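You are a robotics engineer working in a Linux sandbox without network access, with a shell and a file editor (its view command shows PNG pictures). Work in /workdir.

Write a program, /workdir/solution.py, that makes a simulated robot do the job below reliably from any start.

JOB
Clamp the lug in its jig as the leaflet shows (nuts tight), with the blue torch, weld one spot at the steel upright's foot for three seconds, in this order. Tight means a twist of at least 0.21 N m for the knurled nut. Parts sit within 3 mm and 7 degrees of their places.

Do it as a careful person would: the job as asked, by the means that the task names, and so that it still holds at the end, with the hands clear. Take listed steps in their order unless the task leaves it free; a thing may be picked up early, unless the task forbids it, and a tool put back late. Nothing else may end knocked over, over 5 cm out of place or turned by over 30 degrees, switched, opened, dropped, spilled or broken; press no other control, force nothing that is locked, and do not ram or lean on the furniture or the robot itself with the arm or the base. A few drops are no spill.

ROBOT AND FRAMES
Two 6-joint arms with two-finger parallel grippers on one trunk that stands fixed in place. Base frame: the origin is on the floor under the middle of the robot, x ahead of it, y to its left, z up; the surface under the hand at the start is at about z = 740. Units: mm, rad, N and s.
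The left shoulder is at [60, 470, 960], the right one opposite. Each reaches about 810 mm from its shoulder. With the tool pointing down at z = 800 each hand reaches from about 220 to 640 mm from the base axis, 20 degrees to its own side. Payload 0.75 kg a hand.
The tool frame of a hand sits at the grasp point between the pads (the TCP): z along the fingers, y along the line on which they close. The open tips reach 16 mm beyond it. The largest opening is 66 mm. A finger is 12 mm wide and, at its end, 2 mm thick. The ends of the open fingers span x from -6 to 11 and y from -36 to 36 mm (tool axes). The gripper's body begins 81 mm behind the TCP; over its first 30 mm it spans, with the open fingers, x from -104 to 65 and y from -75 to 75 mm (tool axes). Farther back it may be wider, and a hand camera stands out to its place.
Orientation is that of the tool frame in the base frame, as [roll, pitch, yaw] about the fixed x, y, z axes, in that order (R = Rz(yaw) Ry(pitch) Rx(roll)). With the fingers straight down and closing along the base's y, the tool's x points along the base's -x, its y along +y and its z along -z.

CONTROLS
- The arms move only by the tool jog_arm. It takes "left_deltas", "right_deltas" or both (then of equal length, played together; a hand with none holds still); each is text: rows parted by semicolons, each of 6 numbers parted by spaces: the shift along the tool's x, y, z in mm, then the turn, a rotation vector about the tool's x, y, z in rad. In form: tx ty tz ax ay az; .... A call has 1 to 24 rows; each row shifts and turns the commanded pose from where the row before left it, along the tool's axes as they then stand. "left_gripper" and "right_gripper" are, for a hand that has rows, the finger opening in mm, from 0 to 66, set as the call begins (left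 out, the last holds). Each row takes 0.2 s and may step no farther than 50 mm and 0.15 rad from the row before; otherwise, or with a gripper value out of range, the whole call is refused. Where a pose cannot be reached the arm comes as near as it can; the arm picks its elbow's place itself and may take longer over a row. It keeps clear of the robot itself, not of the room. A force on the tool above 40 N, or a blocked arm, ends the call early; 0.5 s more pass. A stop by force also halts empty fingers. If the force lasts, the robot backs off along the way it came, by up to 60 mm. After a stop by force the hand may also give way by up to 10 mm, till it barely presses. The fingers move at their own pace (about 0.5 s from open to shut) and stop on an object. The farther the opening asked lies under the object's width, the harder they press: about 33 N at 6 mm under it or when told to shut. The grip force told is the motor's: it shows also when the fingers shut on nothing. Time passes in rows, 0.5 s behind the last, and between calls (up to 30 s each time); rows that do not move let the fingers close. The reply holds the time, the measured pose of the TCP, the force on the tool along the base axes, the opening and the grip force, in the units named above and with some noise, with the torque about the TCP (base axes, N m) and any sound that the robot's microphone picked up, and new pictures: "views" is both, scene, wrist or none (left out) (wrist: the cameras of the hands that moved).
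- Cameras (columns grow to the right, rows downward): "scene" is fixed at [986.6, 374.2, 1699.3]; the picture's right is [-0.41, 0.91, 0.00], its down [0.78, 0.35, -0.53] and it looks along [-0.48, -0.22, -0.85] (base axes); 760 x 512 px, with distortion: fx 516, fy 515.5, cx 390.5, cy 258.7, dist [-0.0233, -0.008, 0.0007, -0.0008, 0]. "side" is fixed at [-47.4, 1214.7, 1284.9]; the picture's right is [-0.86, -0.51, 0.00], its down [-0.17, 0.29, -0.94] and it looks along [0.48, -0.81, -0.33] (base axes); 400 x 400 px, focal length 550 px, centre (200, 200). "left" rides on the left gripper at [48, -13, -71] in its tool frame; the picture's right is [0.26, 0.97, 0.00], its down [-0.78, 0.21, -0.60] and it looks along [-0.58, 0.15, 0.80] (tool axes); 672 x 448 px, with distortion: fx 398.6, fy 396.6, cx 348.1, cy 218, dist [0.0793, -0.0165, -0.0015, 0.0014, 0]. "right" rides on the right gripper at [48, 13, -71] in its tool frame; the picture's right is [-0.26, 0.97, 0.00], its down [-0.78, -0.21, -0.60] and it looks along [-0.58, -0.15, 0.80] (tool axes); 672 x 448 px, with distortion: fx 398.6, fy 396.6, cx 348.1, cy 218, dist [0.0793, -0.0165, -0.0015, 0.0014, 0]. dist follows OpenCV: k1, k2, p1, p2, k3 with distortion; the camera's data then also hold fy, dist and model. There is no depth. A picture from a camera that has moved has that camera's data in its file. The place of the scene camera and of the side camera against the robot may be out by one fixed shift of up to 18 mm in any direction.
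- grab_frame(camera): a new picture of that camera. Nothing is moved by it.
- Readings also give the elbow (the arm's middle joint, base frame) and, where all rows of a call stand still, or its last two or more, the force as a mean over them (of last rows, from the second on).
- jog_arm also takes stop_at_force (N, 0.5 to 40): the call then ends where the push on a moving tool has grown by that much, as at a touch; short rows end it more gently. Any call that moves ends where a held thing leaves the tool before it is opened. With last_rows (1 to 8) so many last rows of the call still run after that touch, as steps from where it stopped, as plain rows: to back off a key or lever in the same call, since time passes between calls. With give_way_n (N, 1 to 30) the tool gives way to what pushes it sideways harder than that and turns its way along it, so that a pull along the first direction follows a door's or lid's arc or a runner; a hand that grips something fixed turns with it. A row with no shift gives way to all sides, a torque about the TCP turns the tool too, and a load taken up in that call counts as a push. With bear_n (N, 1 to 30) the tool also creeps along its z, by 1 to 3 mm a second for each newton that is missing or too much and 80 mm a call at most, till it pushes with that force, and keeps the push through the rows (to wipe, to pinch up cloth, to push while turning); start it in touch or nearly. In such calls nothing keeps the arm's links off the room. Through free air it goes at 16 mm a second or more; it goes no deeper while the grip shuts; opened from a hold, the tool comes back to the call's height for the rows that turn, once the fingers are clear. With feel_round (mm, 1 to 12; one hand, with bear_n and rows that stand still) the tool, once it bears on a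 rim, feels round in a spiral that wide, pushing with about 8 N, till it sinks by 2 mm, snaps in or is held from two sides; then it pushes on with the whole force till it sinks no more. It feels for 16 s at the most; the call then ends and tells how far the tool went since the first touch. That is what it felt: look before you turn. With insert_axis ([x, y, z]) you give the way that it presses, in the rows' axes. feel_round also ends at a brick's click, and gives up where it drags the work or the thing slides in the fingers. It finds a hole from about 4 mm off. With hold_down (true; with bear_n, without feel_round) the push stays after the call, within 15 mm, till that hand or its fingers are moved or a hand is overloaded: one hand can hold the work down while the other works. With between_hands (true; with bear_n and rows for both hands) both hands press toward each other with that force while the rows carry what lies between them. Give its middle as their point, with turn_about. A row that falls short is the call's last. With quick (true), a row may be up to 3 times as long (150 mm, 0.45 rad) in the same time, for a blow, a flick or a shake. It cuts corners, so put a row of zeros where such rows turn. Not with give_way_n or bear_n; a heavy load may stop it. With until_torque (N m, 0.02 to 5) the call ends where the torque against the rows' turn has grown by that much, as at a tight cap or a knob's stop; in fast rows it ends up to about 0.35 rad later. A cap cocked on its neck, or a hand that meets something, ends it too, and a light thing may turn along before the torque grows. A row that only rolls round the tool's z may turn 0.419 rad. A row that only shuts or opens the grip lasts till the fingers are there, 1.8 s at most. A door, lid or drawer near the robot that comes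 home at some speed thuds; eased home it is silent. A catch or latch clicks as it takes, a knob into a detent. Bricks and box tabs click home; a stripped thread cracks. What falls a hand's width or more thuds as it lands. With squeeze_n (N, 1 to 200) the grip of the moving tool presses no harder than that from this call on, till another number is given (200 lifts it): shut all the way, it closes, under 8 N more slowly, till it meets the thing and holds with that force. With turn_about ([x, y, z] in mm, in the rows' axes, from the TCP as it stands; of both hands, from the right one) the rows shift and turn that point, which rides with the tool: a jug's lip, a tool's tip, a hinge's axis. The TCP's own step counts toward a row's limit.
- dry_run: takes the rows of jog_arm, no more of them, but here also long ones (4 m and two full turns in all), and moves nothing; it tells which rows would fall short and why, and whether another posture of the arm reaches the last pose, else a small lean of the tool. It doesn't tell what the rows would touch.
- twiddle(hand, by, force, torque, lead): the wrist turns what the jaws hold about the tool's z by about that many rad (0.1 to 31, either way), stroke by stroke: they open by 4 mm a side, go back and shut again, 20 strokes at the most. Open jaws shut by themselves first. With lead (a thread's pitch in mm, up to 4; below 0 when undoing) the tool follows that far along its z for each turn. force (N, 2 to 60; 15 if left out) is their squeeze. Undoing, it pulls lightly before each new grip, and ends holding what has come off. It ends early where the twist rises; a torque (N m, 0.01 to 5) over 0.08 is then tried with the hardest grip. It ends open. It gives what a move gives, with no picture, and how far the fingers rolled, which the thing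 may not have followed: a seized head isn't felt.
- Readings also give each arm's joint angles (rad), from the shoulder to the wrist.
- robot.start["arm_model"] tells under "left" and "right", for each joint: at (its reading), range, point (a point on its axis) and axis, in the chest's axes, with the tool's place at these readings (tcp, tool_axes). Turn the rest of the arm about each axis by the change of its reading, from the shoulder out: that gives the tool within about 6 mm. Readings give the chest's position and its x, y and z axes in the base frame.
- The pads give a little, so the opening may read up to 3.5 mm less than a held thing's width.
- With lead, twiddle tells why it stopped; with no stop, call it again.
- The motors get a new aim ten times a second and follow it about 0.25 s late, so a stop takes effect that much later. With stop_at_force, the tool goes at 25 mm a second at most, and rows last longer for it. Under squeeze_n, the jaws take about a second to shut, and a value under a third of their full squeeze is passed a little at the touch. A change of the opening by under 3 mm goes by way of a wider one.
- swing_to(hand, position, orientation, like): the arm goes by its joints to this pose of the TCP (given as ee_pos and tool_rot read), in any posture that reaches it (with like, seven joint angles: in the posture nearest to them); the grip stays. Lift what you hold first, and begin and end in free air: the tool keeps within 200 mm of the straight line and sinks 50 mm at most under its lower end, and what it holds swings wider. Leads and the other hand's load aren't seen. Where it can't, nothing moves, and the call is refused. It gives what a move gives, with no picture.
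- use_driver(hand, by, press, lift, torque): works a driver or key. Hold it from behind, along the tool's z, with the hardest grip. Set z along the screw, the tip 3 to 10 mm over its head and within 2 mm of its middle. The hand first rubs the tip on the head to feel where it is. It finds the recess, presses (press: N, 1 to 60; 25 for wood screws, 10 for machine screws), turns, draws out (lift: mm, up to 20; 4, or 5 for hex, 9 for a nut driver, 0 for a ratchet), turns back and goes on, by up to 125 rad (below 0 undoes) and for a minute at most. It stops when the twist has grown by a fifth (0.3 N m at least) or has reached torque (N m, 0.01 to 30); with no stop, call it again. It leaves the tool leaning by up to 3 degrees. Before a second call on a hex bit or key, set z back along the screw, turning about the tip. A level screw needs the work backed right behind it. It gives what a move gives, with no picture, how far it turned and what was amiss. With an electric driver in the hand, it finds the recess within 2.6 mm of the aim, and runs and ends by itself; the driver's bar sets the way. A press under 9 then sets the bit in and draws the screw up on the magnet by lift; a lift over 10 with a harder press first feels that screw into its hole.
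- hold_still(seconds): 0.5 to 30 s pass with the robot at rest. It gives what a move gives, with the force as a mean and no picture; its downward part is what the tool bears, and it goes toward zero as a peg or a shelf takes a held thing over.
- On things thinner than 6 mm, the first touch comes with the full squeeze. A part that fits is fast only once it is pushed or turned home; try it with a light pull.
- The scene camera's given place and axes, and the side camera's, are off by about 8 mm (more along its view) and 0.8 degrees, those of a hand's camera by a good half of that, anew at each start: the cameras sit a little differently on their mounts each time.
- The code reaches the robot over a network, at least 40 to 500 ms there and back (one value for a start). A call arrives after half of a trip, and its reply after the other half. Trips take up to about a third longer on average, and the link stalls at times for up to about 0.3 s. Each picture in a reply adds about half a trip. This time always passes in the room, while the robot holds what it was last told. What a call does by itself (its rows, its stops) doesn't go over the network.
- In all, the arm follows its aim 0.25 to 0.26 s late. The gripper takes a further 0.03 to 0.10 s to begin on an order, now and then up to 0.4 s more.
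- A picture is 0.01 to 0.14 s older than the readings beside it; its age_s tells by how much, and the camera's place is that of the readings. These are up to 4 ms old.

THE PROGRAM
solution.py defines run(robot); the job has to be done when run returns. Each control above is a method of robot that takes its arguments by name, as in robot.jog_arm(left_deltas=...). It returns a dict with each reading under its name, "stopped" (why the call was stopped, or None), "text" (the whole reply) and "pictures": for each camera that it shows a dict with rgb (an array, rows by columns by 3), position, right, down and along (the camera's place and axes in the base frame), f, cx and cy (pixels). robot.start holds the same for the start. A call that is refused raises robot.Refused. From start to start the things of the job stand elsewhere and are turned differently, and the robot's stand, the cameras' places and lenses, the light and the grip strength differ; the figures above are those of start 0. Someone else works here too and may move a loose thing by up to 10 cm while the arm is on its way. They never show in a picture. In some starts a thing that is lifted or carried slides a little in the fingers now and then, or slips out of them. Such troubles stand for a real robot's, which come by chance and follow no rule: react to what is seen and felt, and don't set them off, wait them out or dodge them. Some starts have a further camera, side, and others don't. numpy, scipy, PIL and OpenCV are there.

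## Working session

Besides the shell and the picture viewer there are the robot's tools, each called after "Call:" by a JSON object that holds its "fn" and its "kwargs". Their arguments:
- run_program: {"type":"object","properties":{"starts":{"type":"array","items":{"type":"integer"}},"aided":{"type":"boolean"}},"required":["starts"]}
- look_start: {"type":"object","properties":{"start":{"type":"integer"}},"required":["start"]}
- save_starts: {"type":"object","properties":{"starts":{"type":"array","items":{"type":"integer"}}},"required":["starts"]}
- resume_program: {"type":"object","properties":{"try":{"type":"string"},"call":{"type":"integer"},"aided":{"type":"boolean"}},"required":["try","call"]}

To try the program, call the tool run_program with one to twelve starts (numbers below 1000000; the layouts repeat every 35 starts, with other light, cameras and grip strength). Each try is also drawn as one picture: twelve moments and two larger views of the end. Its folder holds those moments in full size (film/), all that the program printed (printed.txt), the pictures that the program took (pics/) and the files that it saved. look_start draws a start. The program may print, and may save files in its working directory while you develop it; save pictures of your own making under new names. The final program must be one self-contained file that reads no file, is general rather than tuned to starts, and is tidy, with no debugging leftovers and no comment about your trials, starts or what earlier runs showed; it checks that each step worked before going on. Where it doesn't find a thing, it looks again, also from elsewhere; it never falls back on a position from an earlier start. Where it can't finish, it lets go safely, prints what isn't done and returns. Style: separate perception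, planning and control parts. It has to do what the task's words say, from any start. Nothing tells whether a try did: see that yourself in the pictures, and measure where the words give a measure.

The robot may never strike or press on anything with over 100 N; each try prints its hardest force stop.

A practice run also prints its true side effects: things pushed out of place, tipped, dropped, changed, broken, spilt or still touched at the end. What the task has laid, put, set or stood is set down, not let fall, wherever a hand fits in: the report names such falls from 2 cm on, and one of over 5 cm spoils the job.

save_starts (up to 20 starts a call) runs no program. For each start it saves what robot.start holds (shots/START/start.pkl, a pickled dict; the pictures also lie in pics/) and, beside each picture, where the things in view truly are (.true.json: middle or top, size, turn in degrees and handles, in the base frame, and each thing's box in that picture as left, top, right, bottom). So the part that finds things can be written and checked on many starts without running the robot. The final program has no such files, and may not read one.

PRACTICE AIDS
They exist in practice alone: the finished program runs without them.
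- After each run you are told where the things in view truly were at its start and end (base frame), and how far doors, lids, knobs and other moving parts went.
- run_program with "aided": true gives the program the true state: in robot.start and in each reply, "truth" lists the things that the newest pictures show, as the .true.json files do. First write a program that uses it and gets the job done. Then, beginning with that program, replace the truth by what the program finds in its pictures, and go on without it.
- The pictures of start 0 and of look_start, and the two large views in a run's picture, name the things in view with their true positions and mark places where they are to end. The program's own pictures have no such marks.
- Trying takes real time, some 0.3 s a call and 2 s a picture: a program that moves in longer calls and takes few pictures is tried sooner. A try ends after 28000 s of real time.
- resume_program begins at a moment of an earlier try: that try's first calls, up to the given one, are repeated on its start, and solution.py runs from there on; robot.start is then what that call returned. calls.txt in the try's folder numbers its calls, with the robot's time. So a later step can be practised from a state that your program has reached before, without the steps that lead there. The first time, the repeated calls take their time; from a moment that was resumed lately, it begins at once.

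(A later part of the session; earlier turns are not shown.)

```bash
cd /workdir; cat src/e_model.py src/f_bench.py
```

```text
# ======================================================================================
# Perception: where an arm truly is
# ======================================================================================

def turns(axis, angles):
    """Rotation matrices about the y (1) or z (2) axis for an array of angles in rad."""
    i, j = (axis + 1) % 3, (axis + 2) % 3
    R = np.zeros(np.shape(angles) + (3, 3))
    R[..., axis, axis] = 1
    R[..., i, i] = R[..., j, j] = np.cos(angles)
    R[..., j, i] = np.sin(angles)
    R[..., i, j] = -R[..., j, i]
    return R


class Chain:
    """An arm's kinematics, for one posture or an array of them.

    The joints are: the waist's bearing, the upper arm's lean from the vertical, the elbow's bend,
    the forearm's roll, the wrist's bend and the tool's roll.
    """

    LOW = np.array([-2.0, -0.6, 0.30, -1.9, 0.22, -3.0])
    HIGH = np.array([2.0, 1.405, 2.6, 1.9, 2.15, 3.0])

    def __init__(self, model, chest):
        points = np.array([model["point"][k] for k in (1, 3, 5)] + [model["tcp"]])
        self.shoulder = points[0] + np.round(chest)
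        self.links = np.linalg.norm(np.diff(points, axis=0), axis=1)

    def forward(self, q):
        forearm = turns(2, q[..., 0]) @ turns(1, q[..., 1] + q[..., 2])
        parts = (turns(2, q[..., 0]) @ turns(1, q[..., 1]), forearm,
                 forearm @ turns(2, q[..., 3]) @ turns(1, q[..., 4]) @ turns(2, q[..., 5]))
        T = np.zeros(q.shape[:-1] + (4, 4))
        T[..., :3, :3], T[..., 3, 3] = parts[2], 1
        T[..., :3, 3] = self.shoulder + sum(R[..., 2] * length for R, length in zip(parts, self.links))
        return T

    def joints(self, T):
        """The posture for a tool pose; for one out of reach the elbow comes out nearly straight."""
        upper, fore, hand = self.links
        x, y, z = np.moveaxis(T[..., :3, 3] - T[..., :3, 2] * hand - self.shoulder, -1, 0)
        waist = np.arctan2(y, x)
        elbow = np.arccos(np.clip((x * x + y * y + z * z - upper ** 2 - fore ** 2) / (2 * upper * fore), -1, 0.99))
        lean = np.arctan2(np.hypot(x, y), z) - np.arctan2(fore * np.sin(elbow), upper + fore * np.cos(elbow))
        M = np.swapaxes(turns(2, waist) @ turns(1, lean + elbow), -1, -2) @ T[..., :3, :3]
        return np.stack([waist, lean, elbow, np.arctan2(M[..., 1, 2], M[..., 0, 2]),
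                         np.arccos(M[..., 2, 2].clip(-1, 1)), np.arctan2(M[..., 2, 1], -M[..., 2, 0])], -1)

    def elbow(self, q):
        return self.shoulder + (turns(2, q[..., 0]) @ turns(1, q[..., 1]))[..., 2] * self.links[0]

    def margin(self, q):
        """How far (rad) a posture is from the nearest limit."""
        return np.minimum(q - self.LOW, self.HIGH - q).min(-1)


def mismatch(A, B):
    """The shift and the turn, along the base's axes, that lead from poses A to poses B."""
    spin = Rotation.from_matrix(B[..., :3, :3] @ np.swapaxes(A[..., :3, :3], -1, -2)).as_rotvec()
    return np.concatenate([B[..., :3, 3] - A[..., :3, 3], spin], -1)


def nudged(T, step):
    return pose(T[:3, 3] + step[:3], Rotation.from_rotvec(step[3:]).as_matrix() @ T[:3, :3])


class Calibration:
    """Learns from sightings of the jig where the tool is at given readings.

    Its terms are the joints' offsets, the sag of shoulder and elbow, a shift and a turn of the base, and a shift
    of the tool. What they leave unexplained is spread smoothly over nearby postures.
    """

    PRIOR = np.r_[np.radians([1.5, 1.0, 1.2, 3.0, 1.8, 2.2, 0.3, 0.3]), 11, 11, 0.7, 2, 0.5, 0.5, 0.7]
    REST = spread(0.7, 0.2)
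    SMOOTH = np.array([0.6, 0.4, 0.6, 0.8, 0.7, 1.5])
    MEMORY = 60

    def __init__(self, chain):
        self.chain, self.terms, self.sightings = chain, np.zeros(len(self.PRIOR)), []
        self.origin = np.array([450.0, 0.0, 740.0])  # the world's origin in the base frame, until the jig is found

    def _base(self, terms):
        return rz(terms[11]) @ pose(terms[8:11] - self.origin)

    def _offsets(self, q, terms):
        sag = np.zeros_like(q)
        sag[..., 1], sag[..., 2] = terms[6] * np.sin(q[..., 1]), terms[7] * np.sin(q[..., 1] + q[..., 2])
        return terms[:6] + sag

    def _model(self, q, terms):
        return self._base(terms) @ self.chain.forward(q + self._offsets(q, terms)) @ pose(terms[12:])

    def _slopes(self, q):
        now = self._model(q, self.terms)
        return np.stack([mismatch(now, self._model(q, self.terms + d)).ravel() * 100
                         for d in np.diag(self.PRIOR) / 100], -1)

    def _kinship(self, a, b):
        near = np.exp(-0.5 * (((a[:, None] - b[None]) / self.SMOOTH) ** 2).sum(-1))
        return np.kron(near, np.diag(self.REST ** 2))

    def add(self, q, tool, covariance):
        self.sightings.append((q, tool, 4 * covariance + np.diag(spread(0.15, 0.04) ** 2)))
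        if len(self.sightings) > self.MEMORY:
            distances = [np.abs((s[0] - q) / self.SMOOTH).sum() for s in self.sightings[:-1]]
            del self.sightings[int(np.argmin(distances))]
        self.postures, tools, noises = map(np.array, zip(*self.sightings))
        rest = self._kinship(self.postures, self.postures) + block_diag(*noises)
        for _ in range(2):
            self.slopes = self._slopes(self.postures)
            self.factor = cho_factor(self.slopes @ self.slopes.T + rest)
            misses = mismatch(self._model(self.postures, self.terms), tools).ravel()
            self.pull = cho_solve(self.factor, misses + self.slopes @ (self.terms / self.PRIOR))
            self.terms = self.PRIOR * (self.slopes.T @ self.pull)

    def _rest(self, q):
        return self._kinship(q[None], self.postures) @ self.pull if self.sightings else np.zeros(6)

    def tool(self, q):
        return nudged(self._model(q, self.terms), self._rest(q))

    def limbs(self, q):
        """The tool's poses and the elbow's places for an array of postures."""
        return self._model(q, self.terms), apply(self._base(self.terms), self.chain.elbow(q + self.terms[:6]))

    def doubt(self, q):
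        """How far (mm, degrees) the tool may be from where it is thought to be."""
        slopes = self._slopes(q)
        covariance = slopes @ slopes.T + np.diag(self.REST ** 2)
        if self.sightings:
            link = slopes @ self.slopes.T + self._kinship(q[None], self.postures)
            covariance -= link @ cho_solve(self.factor, link.T)
        doubts = np.sqrt(np.diag(covariance))
        return doubts[:3].max(), np.degrees(doubts[3:].max())

    def rough_joints(self, tools):
        """The readings for tool poses, within a millimetre or two, and their margins."""
        true = self.chain.joints(inv(self._base(self.terms)) @ tools @ pose(-self.terms[12:]))
        q = true - self._offsets(true - self.terms[:6], self.terms)
        return q, np.minimum(self.chain.margin(q), true[..., 2] - Chain.LOW[2])

    def joints(self, tool):
        return self.rough_joints(nudged(tool, -self._rest(self.rough_joints(tool)[0])))[0]

    def margin(self, *tools):
        return np.min([self.rough_joints(tool)[1] for tool in tools], 0)


# ======================================================================================
# Perception: the things on the table
# ======================================================================================

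PAD = np.array([3.0, 0.0, 14.0])  # where the fingertips pinch, in the tool frame
WORK_AREA = np.array([[-280.0, -630.0], [290.0, 620.0]])
SEEN = 0.45  # the share of a thing's edges that has to show


class Thing(Body):
    """A thing whose frame rides on a second one: the fingertips, or a level frame that a set of things shares."""

    def __init__(self, kind, base, local=np.eye(4)):
        super().__init__(kind.shape, Frame(local, None, base))
        self.kind = kind

    @property
    def place(self):
        return self.frame.world

    def rest_at(self, place):
        self.frame = Frame(np.eye(4), None, Frame(place))


def shown(fit, body=None, view=None, points=20):
    share, count = fit.support(body, view)
    return share > SEEN and count > points


class Bench:
    """What is known of the jig and of the things around it."""

    def __init__(self):
        self.jig = Thing(JIG, Frame(np.eye(4)))
        self.things = [self.jig]
        self.fixed = [self.jig]

    def loose(self, kind):
        return [t for t in self.things if t.kind is kind and t not in self.fixed]

    def besides(self, *things):
        return [t for t in self.things if t not in things]

    def set_of(self, thing):
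        return [t for t in self.things if t.frame.parent is thing.frame.parent]

    def _with_hiders(self, things):
        return things + [Body(t.shape, t.frame, 0) for t in self.besides(*things)
                         if any(apart(t.place, other.place)[0] < t.shape.size + 110 for other in things)]

    def find_jig(self, view):
        """Where the tool that took a view is in the jig's frame, if the view shows the jig."""
        jig = Body(JIG.shape, Frame(pose(view.at_height([view.centre * [1, 0.6]], 0)[0])))
        hunt(view, [jig], jig.frame, 170, np.arange(-18, 19, 3), 6)
        view.frame = Frame(inv(jig.frame.world) @ view.frame.world, spread([40, 40, 15], 5))
        search([view], [self.jig], view.frame, step_grid([6, 6, 18, 0, 0, 3], [2, 2, 3, 1, 1, 1]), 6)
        fit = Fit([view], [self.jig], (16, 12, 8, 6, 4, 3))
        show(fit, "find_jig"); note("find_jig", "%.2f %d" % fit.support())  #DBG
        return view.frame.world if shown(fit, points=120) and fit.support()[0] > 0.55 else None

    def spot(self, view, kind):
        """Look for a thing of a kind that isn't known yet, and add it with its set."""
        mask = (view.tinted(kind.tint) & (view.sight == View.FAR)).astype(np.uint8)
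        for known in self.things:
            corners = apply(known.place, known.shape.edges[:, :3] * 1.15)
            if known.kind is kind and view.depths(corners).min() > 20:
                cv2.fillConvexPoly(mask, cv2.convexHull(view.project(corners).astype(np.int32)), 0)
        _, _, stats, centres = cv2.connectedComponentsWithStats(mask)
        size = kind.shape.size
        for blob in 1 + np.argsort(-stats[1:, cv2.CC_STAT_AREA])[:6]:
            centre = view.at_height([centres[blob]], SETS[kind][0][1][2, 3] + 12)[0]
            extent = np.sqrt(stats[blob, cv2.CC_STAT_AREA]) * view.depths(centre) / view.focal[0]
            near = np.linalg.norm(centre - view.camera[:3, 3]) < 330 + size * 3
            if near and 0.3 * size < extent < 2 * size and np.all(centre[:2] == centre[:2].clip(*WORK_AREA)):
                base = Frame(shift(*centre[:2]))
                things = [Thing(member, base, local) for member, local in SETS[kind]]
                hunt(view, things, base, 0.5 * size, [0] if kind is NUT else range(0, 360, 5), size / 20)
                self.things += things
                if self.locate(view, things[0], 8):
                    return True
                self.things = self.besides(*things)
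        return False

    def locate(self, view, thing, span):
        """Measure a resting thing anew, as the arm that took the view finds it; tells whether it is there."""
        members, base = self.set_of(thing), thing.frame.parent
        bodies, before = self._with_hiders(members), (base.local, thing.frame.local)
        twist = 0 if thing.kind is NUT else span * 40 / max(t.shape.size for t in members)
        base.sigma = spread([20, 20, 2.5], [0.5, 0.5, 0.05 + 3 * twist])
        search([view], bodies, base, step_grid([span, span, 3, 0, 0, twist], [span / 8] * 2 + [3, 1, 1, twist / 4 + 0.01]), 5)
        if len(members) > 1 and thing.kind is not BOARD:
            thing.frame.sigma = spread([2, 1, 0.3], 0.7)
        fit = Fit([view], bodies, (8, 6, 4, 3))
        base.sigma = thing.frame.sigma = None
        show(fit, thing.kind.name); note("locate", thing.kind.name, six(thing.place), "moved", deg(mismatch(before[0] @ before[1], thing.place)), "%.2f %d" % fit.support(thing), "%.2f %d" % fit.support(), versus(thing))  #DBG
        if shown(fit, thing, points=15) and shown(fit) and self._coloured(view, thing):
            return True
        base.local, thing.frame.local = before
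        return False

    @staticmethod
    def _coloured(view, thing):
        if thing.kind.tint is None:
            return True
        prism = thing.shape.prisms[0]
        inside = prism.low + (prism.high - prism.low) * np.array(list(itertools.product((0.2, 0.35, 0.65, 0.8), repeat=3)))
        points = apply(thing.place @ prism.place, inside)
        pixels = view.project(points)
        u, v = np.round(pixels[view.shows(pixels, view.depths(points))]).astype(int).T
        return view.tinted(thing.kind.tint)[v, u].sum() > 0.3 * len(u)

    def watch(self, views, anchors, unsure=None, learn=True):
        """Place the arms' cameras by things at rest, and with them what the hands hold and one thing that may have moved.

        `views` maps arms to their views. With `learn`, sightings of the jig go into the arms' calibration.
        """
        held = [arm.held for arm in views if arm.held]
        for arm, view in views.items():
            if arm.held:
                arm.held.frame = Frame(pose(-PAD) @ arm.hold, None, Frame(pose(PAD), None, view.frame))
        bodies = self._with_hiders(anchors + held + [unsure] * (unsure is not None))
        for arm, view in views.items():
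            mm, degrees = arm.calibration.doubt(arm.q)
            view.frame.sigma = spread(1.5 * mm + 0.7, 1.5 * degrees + 0.15)
            if mm > 2.5 or degrees > 0.7:
                spans = np.repeat([min(12, 3 * mm), min(10, 3 * degrees)], 3)
                search([view], bodies, view.frame, step_grid(spans, np.maximum(spans / [1, 1, 1, 6, 6, 3], 1)), 12, anchors)
            search([view], bodies, view.frame, step_grid([3, 3, 4, 1.5, 1.5, 2], [1.5, 1.5, 2, 0.75, 0.75, 1]), 4, anchors)
        slips = [(thing.frame.parent, spread([3, 0.4, 3], [1, 8, 1]), step_grid([6, 0, 6, 0, 14, 0], [1, 1, 1, 1, 2, 1]))
                 for thing in held]
        if unsure:
            slips.append((unsure.frame, spread([2, 2, 6], [2, 2, 0.1 if unsure.kind is NUT else 4]),
                          step_grid([3, 3, 10, 0, 0, 0], [1] * 6)))
        for frame, sigma, steps in slips:
            frame.sigma = sigma
            search(views.values(), bodies, frame, steps, 4, held + [unsure] * (unsure is not None))
        fit = Fit(list(views.values()), bodies, (8, 6, 4, 3))
        for arm, view in views.items():
            tool = view.frame.world
            if learn and shown(fit, self.jig, view, 60) and shown(fit, None, view):
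                axes = np.kron(np.eye(2), tool[:3, :3])
                arm.calibration.add(arm.q, tool, axes @ view.frame.covariance @ axes.T)
            if arm.held:
                arm.hold = inv(tool) @ arm.held.place
            note("watch", arm.hand, "moved", deg(mismatch(view.frame.expected, tool)), ["%.2f %d" % fit.support(t, view) for t in [anchors[0], None] + held + [unsure] * (unsure is not None)], "F", arm.force)  #DBG
        for t in held + [unsure] * (unsure is not None): note("   ", t.kind.name, six(t.place), "slip", six(inv(t.frame.parent.expected) @ t.frame.parent.local), versus(t))  #DBG
        show(fit, "watch")  #DBG
        for frame in [view.frame for view in views.values()] + [slip[0] for slip in slips]:
            frame.sigma = None
        return fit
```

```bash
cd /workdir; cat src/g_plan.py src/h_arm.py
```

```text
# ======================================================================================
# Planning: hand poses and the room around them
# ======================================================================================

OPEN = 66.0
CRUISE = 380.0  # the wrist's height on the way from place to place
TALLEST = 125.0  # no thing in the work area reaches this high
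STANDOFF = 10.0  # from the nozzle to the corner
LEANS = (0, 10, 20, 30, 38, 46, 54)
SKEWS = np.array([-40, -30, -20, -10, 10, 20, 30, 40, 90])


class Trouble(Exception):
    """A step that did not work, or that can't be done."""


class Lost(Trouble):
    """A thing isn't where it was thought to be."""

    def __init__(self, thing):
        super().__init__(f"the {thing.kind.name} is not where it was expected")
        self.thing = thing


def hand_at(point, heading, lean, flipped, tilt=0.0):
    """The tool pose that pinches at a point, its fingers leaning from straight down toward a heading.

    A flipped hand has its camera on top. `tilt` raises the finger on the heading's left.
    """
    return pose(point) @ rz(heading) @ rx(tilt) @ ry(180 - lean) @ rz(180 * flipped) @ pose(-PAD)


def backed(tools, mm):
    return tools @ shift(z=-mm)


def opening_for(kind):
    return min(OPEN, kind.width + 14)


def grasps_of(kind):
    return np.array([hand_at(*choice) for choice in itertools.product(kind.pinches, kind.headings, LEANS, (0, 1))])


def hand_points(gap):
    """Points on the outside of a hand, in the tool frame."""
    finger = [np.linspace(FINGER[a], FINGER[b], 5) for a, b in FINGER_LINES[1:2] + FINGER_LINES[3:5]]
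    finger += [[(25, 8, -49), (25, 28, -49), (-30, 8, -63), (-30, 30, -63)]]
    half = np.vstack([np.vstack(finger) + [0, gap / 2, 0], HAND_BODY, [(x, 42 + gap / 2, -81) for x in (22, -35)]])
    return np.vstack([half, half * [1, -1, 1]])


def room_at(points, things):
    """How far points are from the nearest of the things, up to 50 mm."""
    room = np.full(points.shape[:-1], 50.0)
    for thing in things:
        near = np.linalg.norm(points - thing.place[:3, 3], axis=-1) < thing.shape.size + 50
        for prism in thing.shape.prisms if near.any() else ():
            room[near] = np.minimum(room[near], prism.distance(apply(inv(thing.place @ prism.place), points[near])))
    return room


def clearance(tools, gap, things):
    """For each tool pose, the room between the hand and the table, the things or the work area's bounds.

    Parts of the hand far from the fingertips count as nearer than they are.
    """
    local = hand_points(gap)
    points = apply_each(tools, local)
    x, y, z = np.moveaxis(points, -1, 0)
    tips = apply_each(tools, PAD[None])
    far_bound = np.maximum(140, tips[..., 0] + 60 - 0.5 * tips[..., 2].clip(50)) + 0.3 * z
    near_bound = WORK_AREA[0, 0] - (z - 120).clip(0, 100)
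    room = np.min([z, room_at(points, things), y - WORK_AREA[0, 1], far_bound - x, x - near_bound], 0)
    return (room - 0.06 * np.linalg.norm((local - PAD)[:, ::2], axis=1)).min(-1)


def arm_balls(arm, postures, gap):
    """Balls (x, y, z, radius) that hold the hand and the forearm, for each posture."""
    finger = np.array([(3, 2, 10, 8), (2, 6, -10, 14), (0, 13, -35, 22), (0, 20, -62, 30)]) + [0, gap / 2, 0, 0]
    half = np.vstack([finger, (-5, 45, -100, 35)])
    local = np.vstack([half, half * [1, -1, 1, 1], (52, 0, -82, 30), (-82, 0, -112, 42)]
                      + [(0, 0, z, 45) for z in (-110, -155, -200)])
    tools, elbows = arm.calibration.limbs(postures)
    hand = apply_each(tools, local[:, :3])
    forearm = hand[..., -1:, :] + (elbows[..., None, :] - hand[..., -1:, :]) * np.linspace(0.2, 1, 5)[:, None]
    centres = np.concatenate([hand, forearm], -2)
    return np.concatenate([centres, np.r_[local[:, 3], [42] * 5][:, None] + 0 * centres[..., :1]], -1)


def room_between(a, b):
    """The room between two sets of balls."""
    a, b = a[..., :, None, :], b[..., None, :, :]
    return (np.linalg.norm(a[..., :3] - b[..., :3], axis=-1) - a[..., 3] - b[..., 3]).min((-1, -2))


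def within_reach(arm, tool):
    """The posture for a tool pose, drawn in toward the shoulder where the elbow would be nearly straight."""
    tools, elbow = arm.calibration.limbs(arm.calibration.rough_joints(tool)[0])
    inward = unit((elbow - backed(tools, arm.chain.links[2])[:3, 3]) * [1, 1, 0])
    postures = arm.calibration.rough_joints(np.array([pose(inward * mm) @ tool for mm in range(0, 200, 5)]))[0]
    return postures[np.argmax(postures[:, 2] > 0.42)].clip(Chain.LOW, Chain.HIGH)


def route(arm, start, end):
    """The postures on the way from one to another: over the things, unless the two are close."""
    ends = arm.calibration.limbs(np.array([start, end]))[0]
    distance, angle = apart(*ends)
    if distance < 80 and angle < 15:
        return [end]
    lifts = (CRUISE - backed(ends, arm.chain.links[2])[:, 2, 3]).clip(0)
    return [within_reach(arm, shift(z=lift) @ tool) for lift, tool in zip(lifts, ends)] + [end]


def rest_posture(arm):
    """Drawn back before its own shoulder, out of the other arm's way."""
    return np.array([0.0, -0.12, 2.0, 0.0, 1.26, np.clip(arm.wanted[5], -2.6, 2.6)])


def eye_poses(arm, target, elevations, distances, things=(), floor=TALLEST):
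    """Tool poses from which an arm's camera sees a point: the poses, their postures and the joints' margins."""
    tools = []
    for azimuth, elevation, distance, flipped in itertools.product(range(0, 360, 15), elevations, distances, (0, 1)):
        tool = hand_at((0, 0, 0), azimuth + 180, 90 - elevation + (22 if flipped else -22), flipped)
        tool[:3, 3] = target + apply(rz(azimuth) @ ry(-elevation), (distance, 0, 0)) - tool[:3, :3] @ arm.mount[:3, 3]
        tools.append(tool)
    postures, margins = arm.calibration.rough_joints(tools := np.array(tools))
    good = (margins > 0.12) & (apply_each(tools, hand_points(OPEN))[..., 2].min(1) > floor)
    good[good] = clearance(tools[good], OPEN, things) > 20
    return tools[good], postures[good], margins[good]


# ======================================================================================
# Planning: the steps of the job
# ======================================================================================

@dataclass
class Move:
    """One arm takes a thing with a grasp (the tool's pose on it) and sets it down at a goal."""
    score: float
    arm: object = None
    thing: Thing = None
    grasp: np.ndarray = None
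    goal: np.ndarray = None
    final: bool = True
    square: bool = True  # otherwise the thing is taken by its ends or askew, and may turn in the fingers


def best(moves):
    return max(moves, key=lambda move: move.score, default=Move(-np.inf))


class Planner:
    def __init__(self, bench, arms):
        self.bench, self.arms = bench, arms

    def overlook(self, arm, target, distance):
        """A posture from which the arm looks down on a point as steeply as it can, if there is one."""
        tools, postures, margins = eye_poses(arm, target, (88, 75, 62, 50), (distance,))
        steepness = (apply_each(tools, arm.mount[None, :3, 3])[:, 0, 2] - target[2]) / distance
        scores = steepness + 0.3 * margins.clip(0, 0.3) - 0.04 * np.abs(postures - arm.q).sum(1)
        return postures[scores.argmax()] if len(scores) else None

    def lesson(self, arm):
        """The posture from which a sighting of the jig would teach the arm's calibration most."""
        sure = bool(arm.calibration.sightings)
        _, postures, margins = eye_poses(arm, (0, 0, JIG_TOP), (80, 68, 56, 45), (230, 260) if sure else (300,))
        postures = postures[margins > min(0.25, np.median(margins))]
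        doubts = np.array([arm.calibration.doubt(q) for q in postures]) @ [1, 3] * sure
        return postures[np.argmax(np.log(doubts + 1) - 0.12 * np.abs(postures - arm.q).sum(1))]

    def viewpoint(self, helper, worker, tools, gap, target, side):
        """A posture from which the helper sees `target`, a thing, while the worker takes the poses `tools`.

        It should look along `side`, as the worker's own camera can't.
        """
        things = self.bench.besides(worker.held) + [target]
        points = apply(target.place, target.shape.edges[::1 + len(target.shape.edges) // 60, :3] * [1, 1, 0.6])
        middle = CORNER if target.kind is TORCH else target.place[:3, 3]
        eyes, postures, margins = eye_poses(helper, middle, (25, 38, 52), (190, 240, 300), things, 0)
        busy = arm_balls(worker, worker.calibration.rough_joints(np.array(tools))[0], gap).reshape(-1, 4)
        cameras = apply_each(eyes, helper.mount[None, :3, 3])[:, 0]
        distances = np.linalg.norm(cameras - middle, axis=1)
        scores = (0.5 + np.abs(unit(cameras - middle) @ side)) * (190 / distances) * (0.7 + margins.clip(0, 0.3))
        options = []
        for k in np.argsort(-scores):
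            if len(options) < 25 and room_between(arm_balls(helper, postures[k], OPEN), busy) > 25:
                stops = [helper.wanted] + route(helper, helper.wanted, postures[k])
                way = np.vstack([np.linspace(a, b, 6) for a, b in itertools.pairwise(stops)])
                if room_between(arm_balls(helper, way, OPEN), busy).min() > 20:
                    free = hand_blocks(cameras[k], points - cameras[k], tools[0], gap, HAND_HULLS) > 1
                    for thing in self.bench.besides(worker.held):
                        free &= ~thing.hides(cameras[k], points)
                    options.append((scores[k] * free.mean() ** 2, k))
        return postures[max(options)[1]] if options else None

    @staticmethod
    def _ease(arm, kind, places, grasps, seat):
        """For each place and grasp, how well the arm gets there and sees what it does."""
        tools = places[:, None] @ grasps
        needed = [tools, backed(tools, 35), shift(z=kind.entry + 25) @ tools]
        if seat and kind is NUT:
            needed.append((places @ rz(-40))[:, None] @ grasps)
        margin = arm.calibration.margin(*needed)
        level_gaze = 1 + tools[..., 2, :3] @ arm.mount[:3, 2]
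        off_centre = np.abs(apply_each(grasps, PAD[None])[:, 0, 0])
        return np.where(margin > 0, np.sqrt(margin.clip(0, 0.3) / 0.3) - 0.25 * level_gaze - off_centre / 150, -np.inf)

    def _direct(self, arm, thing, start, goals, seat):
        kind, grasps, others = thing.kind, grasps_of(thing.kind), self.bench.besides(thing)
        scores = np.minimum(self._ease(arm, kind, start[None], grasps, False), self._ease(arm, kind, goals, grasps, seat))
        order = np.argsort(-scores, axis=None)[:min(600, np.isfinite(scores).sum())]
        if not len(order):
            return Move(-np.inf)
        goal, grasp = np.unravel_index(order, scores.shape)
        tools = np.array([start @ grasps[grasp], goals[goal] @ grasps[grasp]])
        room = clearance(np.concatenate([tools, backed(tools, 25)]), opening_for(kind), others).min(0)
        scores = np.where(room > 0.3, scores[goal, grasp] - 0.15 * (2.5 - room).clip(0), -np.inf)
        k = scores.argmax()
        return Move(scores[k], arm, thing, grasps[grasp[k]], goals[goal[k]], seat)

    def _free_spots(self, thing):
        """Poses in which a thing could stand on the table beside the jig."""
        kind, corners = thing.kind, thing.shape.edges[:, :3]
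        spots = np.array([shift(x, y, kind.foot) @ rz(yaw) for x in range(-130, 91, 44) for y in range(-230, 331, 20)
                          for yaw in ([0] if kind is NUT else range(0, 360, 20))])
        shares = np.array(list(itertools.product(np.linspace(0, 1, 5), np.linspace(0, 1, 3), [0.3])))
        footprint = corners.min(0) + shares * np.ptp(corners, axis=0)
        return spots[room_at(apply_each(spots, footprint + [0, 0, 8]), self.bench.besides(thing)).min(1) > 25]

    def _by_table(self, thing, seats):
        """Moves to a spot on the table from where the thing can be taken to its seat."""
        kind, spots, grasps = thing.kind, self._free_spots(thing), grasps_of(thing.kind)
        there = {arm: self._ease(arm, kind, spots, grasps, False) for arm in self.arms}
        for first, second in itertools.product(self.arms, repeat=2):
            bring = np.minimum(there[first], self._ease(first, kind, thing.place[None], grasps, False)).max(1)
            take = np.minimum(there[second], self._ease(second, kind, seats, grasps, True).max(0)).max(1)
            roomy = np.minimum(there[first].max(1), there[second].max(1))
            scores = bring + take + 0.2 * roomy - 0.0003 * np.linalg.norm(spots[:, :2, 3], axis=1)
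            for k in np.argsort(-scores)[:min(4, np.isfinite(scores).sum())]:
                move = self._direct(first, thing, thing.place, spots[k:k + 1], False)
                move.score = min(move.score, self._direct(second, thing, spots[k], seats, True).score)
                yield move

    def _tug(self, arm, thing):
        """A move that brings a thing nearer which no hand can take squarely."""
        kind, spots = thing.kind, self._free_spots(thing)
        grasps = np.array([hand_at((0, 0, 8), heading + skew, lean, flipped)
                           for skew, heading, lean, flipped in itertools.product(SKEWS, kind.headings, LEANS, (0, 1))])
        scores = self._ease(arm, kind, thing.place[None], grasps, False)[0]
        scores[clearance(thing.place @ grasps, OPEN, self.bench.besides(thing)) < 0.3] = -np.inf
        scores -= np.repeat(np.abs(SKEWS).clip(0, 35) / 70, len(grasps) // len(SKEWS))
        grasp = grasps[scores.argmax()]
        there = np.min([self._ease(arm, kind, spots, rz(skew) @ grasp[None], False)[:, 0] for skew in (-30, 0, 30)], 0)
        there += self._ease(arm, kind, spots, grasps_of(kind), False).max(1)
        there -= np.linalg.norm(spots[:, :3, 3] - thing.place[:3, 3], axis=1) / 500
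        return Move(min(scores.max(), there.max()), arm, thing, grasp, spots[there.argmax()], False, False)

    def next_move(self, things, seat, detour_cost):
        """How to bring one of the things to the seat, or else to a spot from where that is easier."""
        seats = np.array([seat @ rz(twin) for twin in things[0].kind.twins])
        move = best(self._direct(arm, thing, thing.place, seats, True) for thing in things for arm in self.arms)
        if move.score < 1 - detour_cost:
            detour = best(option for thing in things for option in self._by_table(thing, seats))
            if detour.score - detour_cost > move.score:
                move = detour
        if move.score == -np.inf and things[0].kind is CLAMP:
            move = best(self._tug(arm, thing) for thing in things for arm in self.arms)
        if move.score == -np.inf:
            raise Trouble(f"no hand can bring the {things[0].kind.name} to its seat")
        return move

    def strokes(self, nut):
        """The arm, and the hand's poses on the nut, for the longest clockwise stroke."""
        options, headings = [], np.arange(360, -360, -6)
        for arm, lean, flipped in itertools.product(self.arms, LEANS, (0, 1)):
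            grasps = np.array([hand_at(NUT.pinches[0], heading, lean, flipped) for heading in headings])
            tools = shift(*nut.place[:2, 3], PLATE_TOP + 12) @ grasps
            postures, margins = arm.calibration.rough_joints(tools)
            good = (margins > 0.07) & (np.abs(postures - np.roll(postures, 1, 0)).max(1) < 0.4)
            good &= clearance(tools, opening_for(NUT), self.bench.besides(nut)) > 2
            for run in np.split(np.arange(len(headings)), np.flatnonzero(~good)):
                spare = max(0, len(run) - 26) // 2
                options.append((min(len(run) - 2, 24) * (1 - lean / 110), arm, grasps[run[1 + spare:len(run) - spare]]))
        score, arm, grasps = max(options, key=lambda option: option[0])
        if score < 1:
            raise Trouble("no hand can turn the nut")
        return arm, grasps

    def weld(self, torch):
        """The move that aims the torch at the corner, and the other hand's pose on the torch's trigger."""
        holds = np.array([hand_at(TORCH.pinches[0], 0, lean, flipped) for lean in (0, 15, 30) for flipped in (0, 1)])
        squeezes = np.array([hand_at((4, 0, 1), heading, 90, flipped, 90)
                             for heading in (-115, -100, -85, -70) for flipped in (0, 1)])
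        others, options = self.bench.besides(torch), []
        for yaw, pitch, roll in itertools.product(range(30, 151, 10), (0, 10, 20), range(-50, 51, 10)):
            place = pose(CORNER) @ rz(yaw) @ ry(pitch) @ rx(roll) @ pose(-apply(NOZZLE, (0, 0, STANDOFF)))
            aim = (place @ NOZZLE)[:3, 2]
            askew = 0.4 * abs(aim[0]) + 0.01 * abs(bearing(aim[1:]) + 45)
            for holder, other in itertools.permutations(self.arms) if askew < 0.3 else ():
                reach = np.minimum(holder.calibration.margin(place @ holds, torch.place @ holds)[:, None],
                                   other.calibration.margin(place @ squeezes, backed(place @ squeezes, 70)))
                if reach.max() > 0:
                    balls = [arm_balls(arm, arm.calibration.rough_joints(place @ grasps)[0], gap)
                             for arm, grasps, gap in ((holder, holds, TORCH.width), (other, squeezes, OPEN))]
                    room = np.minimum(room_between(balls[0][:, None], balls[1][None]) / 14,
                                      clearance(place @ squeezes, OPEN, others) / 25)
                    scores = np.minimum(reach / 0.25, room).clip(None, 1)
                    scores = np.where(scores > 0.2, scores - askew - 0.1 * squeezes[:, 0, 0], -np.inf)
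                    i, j = np.unravel_index(scores.argmax(), scores.shape)
                    options.append((Move(scores[i, j], holder, torch, holds[i], place), squeezes[j]))
        if best(move for move, _ in options).score == -np.inf:
            raise Trouble("the hands can't work the torch at the corner")
        return max(options, key=lambda option: option[0].score)


def sweep_from(point):
    """Points that cover the work area, those on the side of `point` first."""
    side = 1 if point[1] > 0 else -1
    half = [(-20, 190), (-20, 430), (-130, 480), (-130, 300), (-130, 130), (120, 130), (120, 300), (120, 480)]
    return [(x, y * side) for x, y in half] + [(0, 0)] + [(x, -y * side) for x, y in half]


# ======================================================================================
# Control: one arm
# ======================================================================================

class Arm:
    """Moves an arm through true tool poses. It leads each joint by what weight and friction hold it back."""

    PLAY = np.array([3.5, 3, 2, 3, 2, 4]) / 1000

    def __init__(self, robot, hand):
        self.robot, self.hand = robot, hand
        self.chain = Chain(robot.start["arm_model"][hand], robot.start["chest position"])
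        self.calibration = Calibration(self.chain)
        self.held, self.hold, self.held_gap = None, None, 0.0  # the thing in the fingers, and its pose in the tool frame
        self._note(robot.start)
        self.mount = true_mount(robot.start["pictures"][hand], hand, self.gap)[0]
        self.heading, self.trim, self.play = np.zeros(6), np.zeros(6), self.PLAY.copy()
        self.command, self.wanted = self.q + self._lag(self.q), self.q.copy()
        tool = self.chain.forward(self.command)
        with contextlib.suppress(robot.Refused):  # rows go on from the last commanded pose, which this makes known
            self._note(robot.swing_to(hand=hand, position=tool[:3, 3].tolist(), like=robot.start[f"{hand}_joint angles"],
                                      orientation=Rotation.from_matrix(tool[:3, :3]).as_euler("xyz").tolist()))

    @property
    def tool(self):
        return self.calibration.tool(self.q)

    def _note(self, reply):
        position, angles, self.gap, self.force, self.moment = (
            np.array(reply[f"{self.hand}_{name}"]) for name in ("ee_pos", "tool_rot", "finger_gap", "force", "moment"))
        self.q = self.chain.joints(pose(position, Rotation.from_euler("xyz", angles).as_matrix()))
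        self.time, self.heard = reply["time"], reply.get("heard", "")
        if self.held:
            self.held.rest_at(self.tool @ self.hold)

    def view(self):
        picture = self.robot.grab_frame(camera=self.hand)["pictures"][self.hand]
        self.q = self.chain.joints(camera_pose(picture) @ inv(told_mount(self.hand)))
        view = View(picture, Frame(self.tool), self.mount)
        mask_hand(view, self.tool, self.gap, FINGER_HULLS)
        return view

    def _jog(self, commands, opening=None, **options):
        """Send postures as rows; tells why the arm stopped short of the last, if it did."""
        path = [self.command]
        for command in commands:
            distance, angle = apart(*self.chain.forward(np.array([path[-1], command])))
            path += list(np.linspace(path[-1], command, 2 + int(max(distance / 44, angle / 7.5)))[1:])
        poses = self.chain.forward(np.array(path))
        rows = [" ".join(f"{v:.6f}" for v in to_step(inv(a) @ b)) for a, b in itertools.pairwise(poses)]
        if opening is not None:
            options[f"{self.hand}_gripper"] = float(np.clip(opening, 0, OPEN))
        stopped, self.command = None, path[-1]
        while rows and not stopped:
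            reply = self.robot.jog_arm(**{f"{self.hand}_deltas": ";".join(rows[:24])}, **options)
            self._note(reply)
            stopped, rows = reply["stopped"] or "short" in reply["text"] and "fell short", rows[24:]
            if self.heard: note("HEARD", self.heard)  #DBG
        if stopped:
            note("STOP", self.hand, reply["stopped"], [l for l in reply["text"].split("\n") if "short" in l])  #DBG
            self.command, self.wanted, self.heading = self.q.copy(), self.q.copy(), np.zeros(6)
        if self.held and (self.gap < 0.4 * self.held_gap or "left the tool" in (stopped or "")):
            thing, self.held = self.held, None
            raise Lost(thing)
        return stopped

    def _lag(self, q):
        outward = np.array([np.cos(q[0]), np.sin(q[0]), 0])
        elbow = 0.017 * np.sin(q[1] + q[2]) + 0.004 * self.chain.forward(q)[:3, 2] @ outward
        sag = np.array([0, 0.013 * np.sin(q[1]) + 0.5 * elbow, elbow, 0, 0, 0])
        return self.trim - sag + self.heading * (self.play + 0.5 * np.abs(sag))

    def _learn(self, start, turned_at):
        """After a long move the miss tells of the joints' sag, after a short one also of their play."""
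        miss = self.wanted - self.q
        miss *= 0.7 * (((self.q - turned_at) * self.heading > 0.002) | (miss * self.heading > 0))
        if np.abs(self.wanted - start).max() > 0.1:
            self.trim, self.play = self.trim + miss, 0.8 * self.play + 0.2 * self.PLAY
        else:
            self.trim, self.play = self.trim + miss / 2, self.play + self.heading * miss / 2

    def follow(self, postures, free=True, start=None, **options):
        """Pass through postures. A move through free air also teaches how far the joints trail."""
        start = self.q if start is None else start
        commands, turned_at, furthest = [], start.copy(), start.copy()
        for q in postures:
            back = (np.abs(q - furthest) > 0.0012) & (np.sign(q - furthest) != self.heading)
            turned_at[back], self.heading[back] = furthest[back], np.sign(q - furthest)[back]
            furthest = np.where((q - furthest) * self.heading > 0, q, furthest)
            commands.append(q + self._lag(q))
        self.wanted = postures[-1]
        stopped = self._jog(commands + commands[-1:], **options)
        if REC: REC.log[-1]["ctl"] = dict(hand=self.hand, free=free, held=self.held and self.held.kind.name, **{k: getattr(self, k).copy() for k in "q wanted command heading trim play".split()}, start=start)  #DBG
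        if free:
            if stopped or apart(*self.chain.forward(np.array([self.q, self.wanted])))[0] > 22:
                raise Trouble(f"the {self.hand} arm was held up")
            self._learn(start, turned_at)
        return stopped

    def swing(self, *stops, **options):
        """Go through postures by the joints."""
        postures = []
        for start, end in itertools.pairwise([self.wanted, *stops]):
            steps = np.array([apart(a, b) for a, b in itertools.pairwise(self.chain.forward(np.linspace(start, end, 9)))])
            count = 1 + int(max(*steps.sum(0) / [36, 6.5], *np.abs(end - start) / 0.2))
            postures += list(np.linspace(start, end, count + 1)[1:])
        last_but_one = postures[-2] if len(postures) > 1 else self.wanted
        self.follow(postures[:-1] + [0.7 * postures[-1] + 0.3 * last_but_one, postures[-1]], **options)

    def travel(self, posture, **options):
        self.swing(*route(self, self.wanted, posture), **options)

    def glide(self, *tools, pace=12.0, **options):
        """Go along straight lines through tool poses, `pace` mm a row."""
        postures, last = [], self.tool
        for tool in tools:
            if self.calibration.margin(tool) < -0.12:
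                raise Trouble(f"a pose is out of the {self.hand} arm's reach")
            distance, angle = apart(last, tool)
            count = 1 + int(max(distance / pace, angle / 5))
            postures += [self.calibration.joints(nudged(last, mismatch(last, tool) * k / count))
                         for k in range(1, count + 1)]
            last = tool
        return self.follow(postures, **options)

    def steer(self, sideways, down=0.0):
        """A fine move on from the last one: the wrist, which has the least play, does the sideways part."""
        tool = self.calibration.tool(self.wanted)
        wrist = backed(tool, self.chain.links[2])[:3, 3]
        lever = apply(tool, PAD)[2] - wrist[2]
        swung = pose(wrist) @ from_step([0, 0, 0, -sideways[1] / lever, sideways[0] / lever, 0]) @ pose(-wrist) @ tool
        down = max(0.0, down + (swung - tool)[2, 3])
        postures = [self.calibration.joints(shift(z=-mm) @ swung) for mm in np.linspace(0, down, 2 + int(down / 1.3))]
        self.follow(postures, free=False, start=self.wanted)

    def settle(self, tool, within=0.6, tries=3):
        for _ in range(tries):
            if apart(self.tool, tool)[0] < within:
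                break
            self.glide(tool, pace=1)

    def grip(self, opening, rows=2, **options):
        self._jog([self.command] * rows, opening, **options)
```

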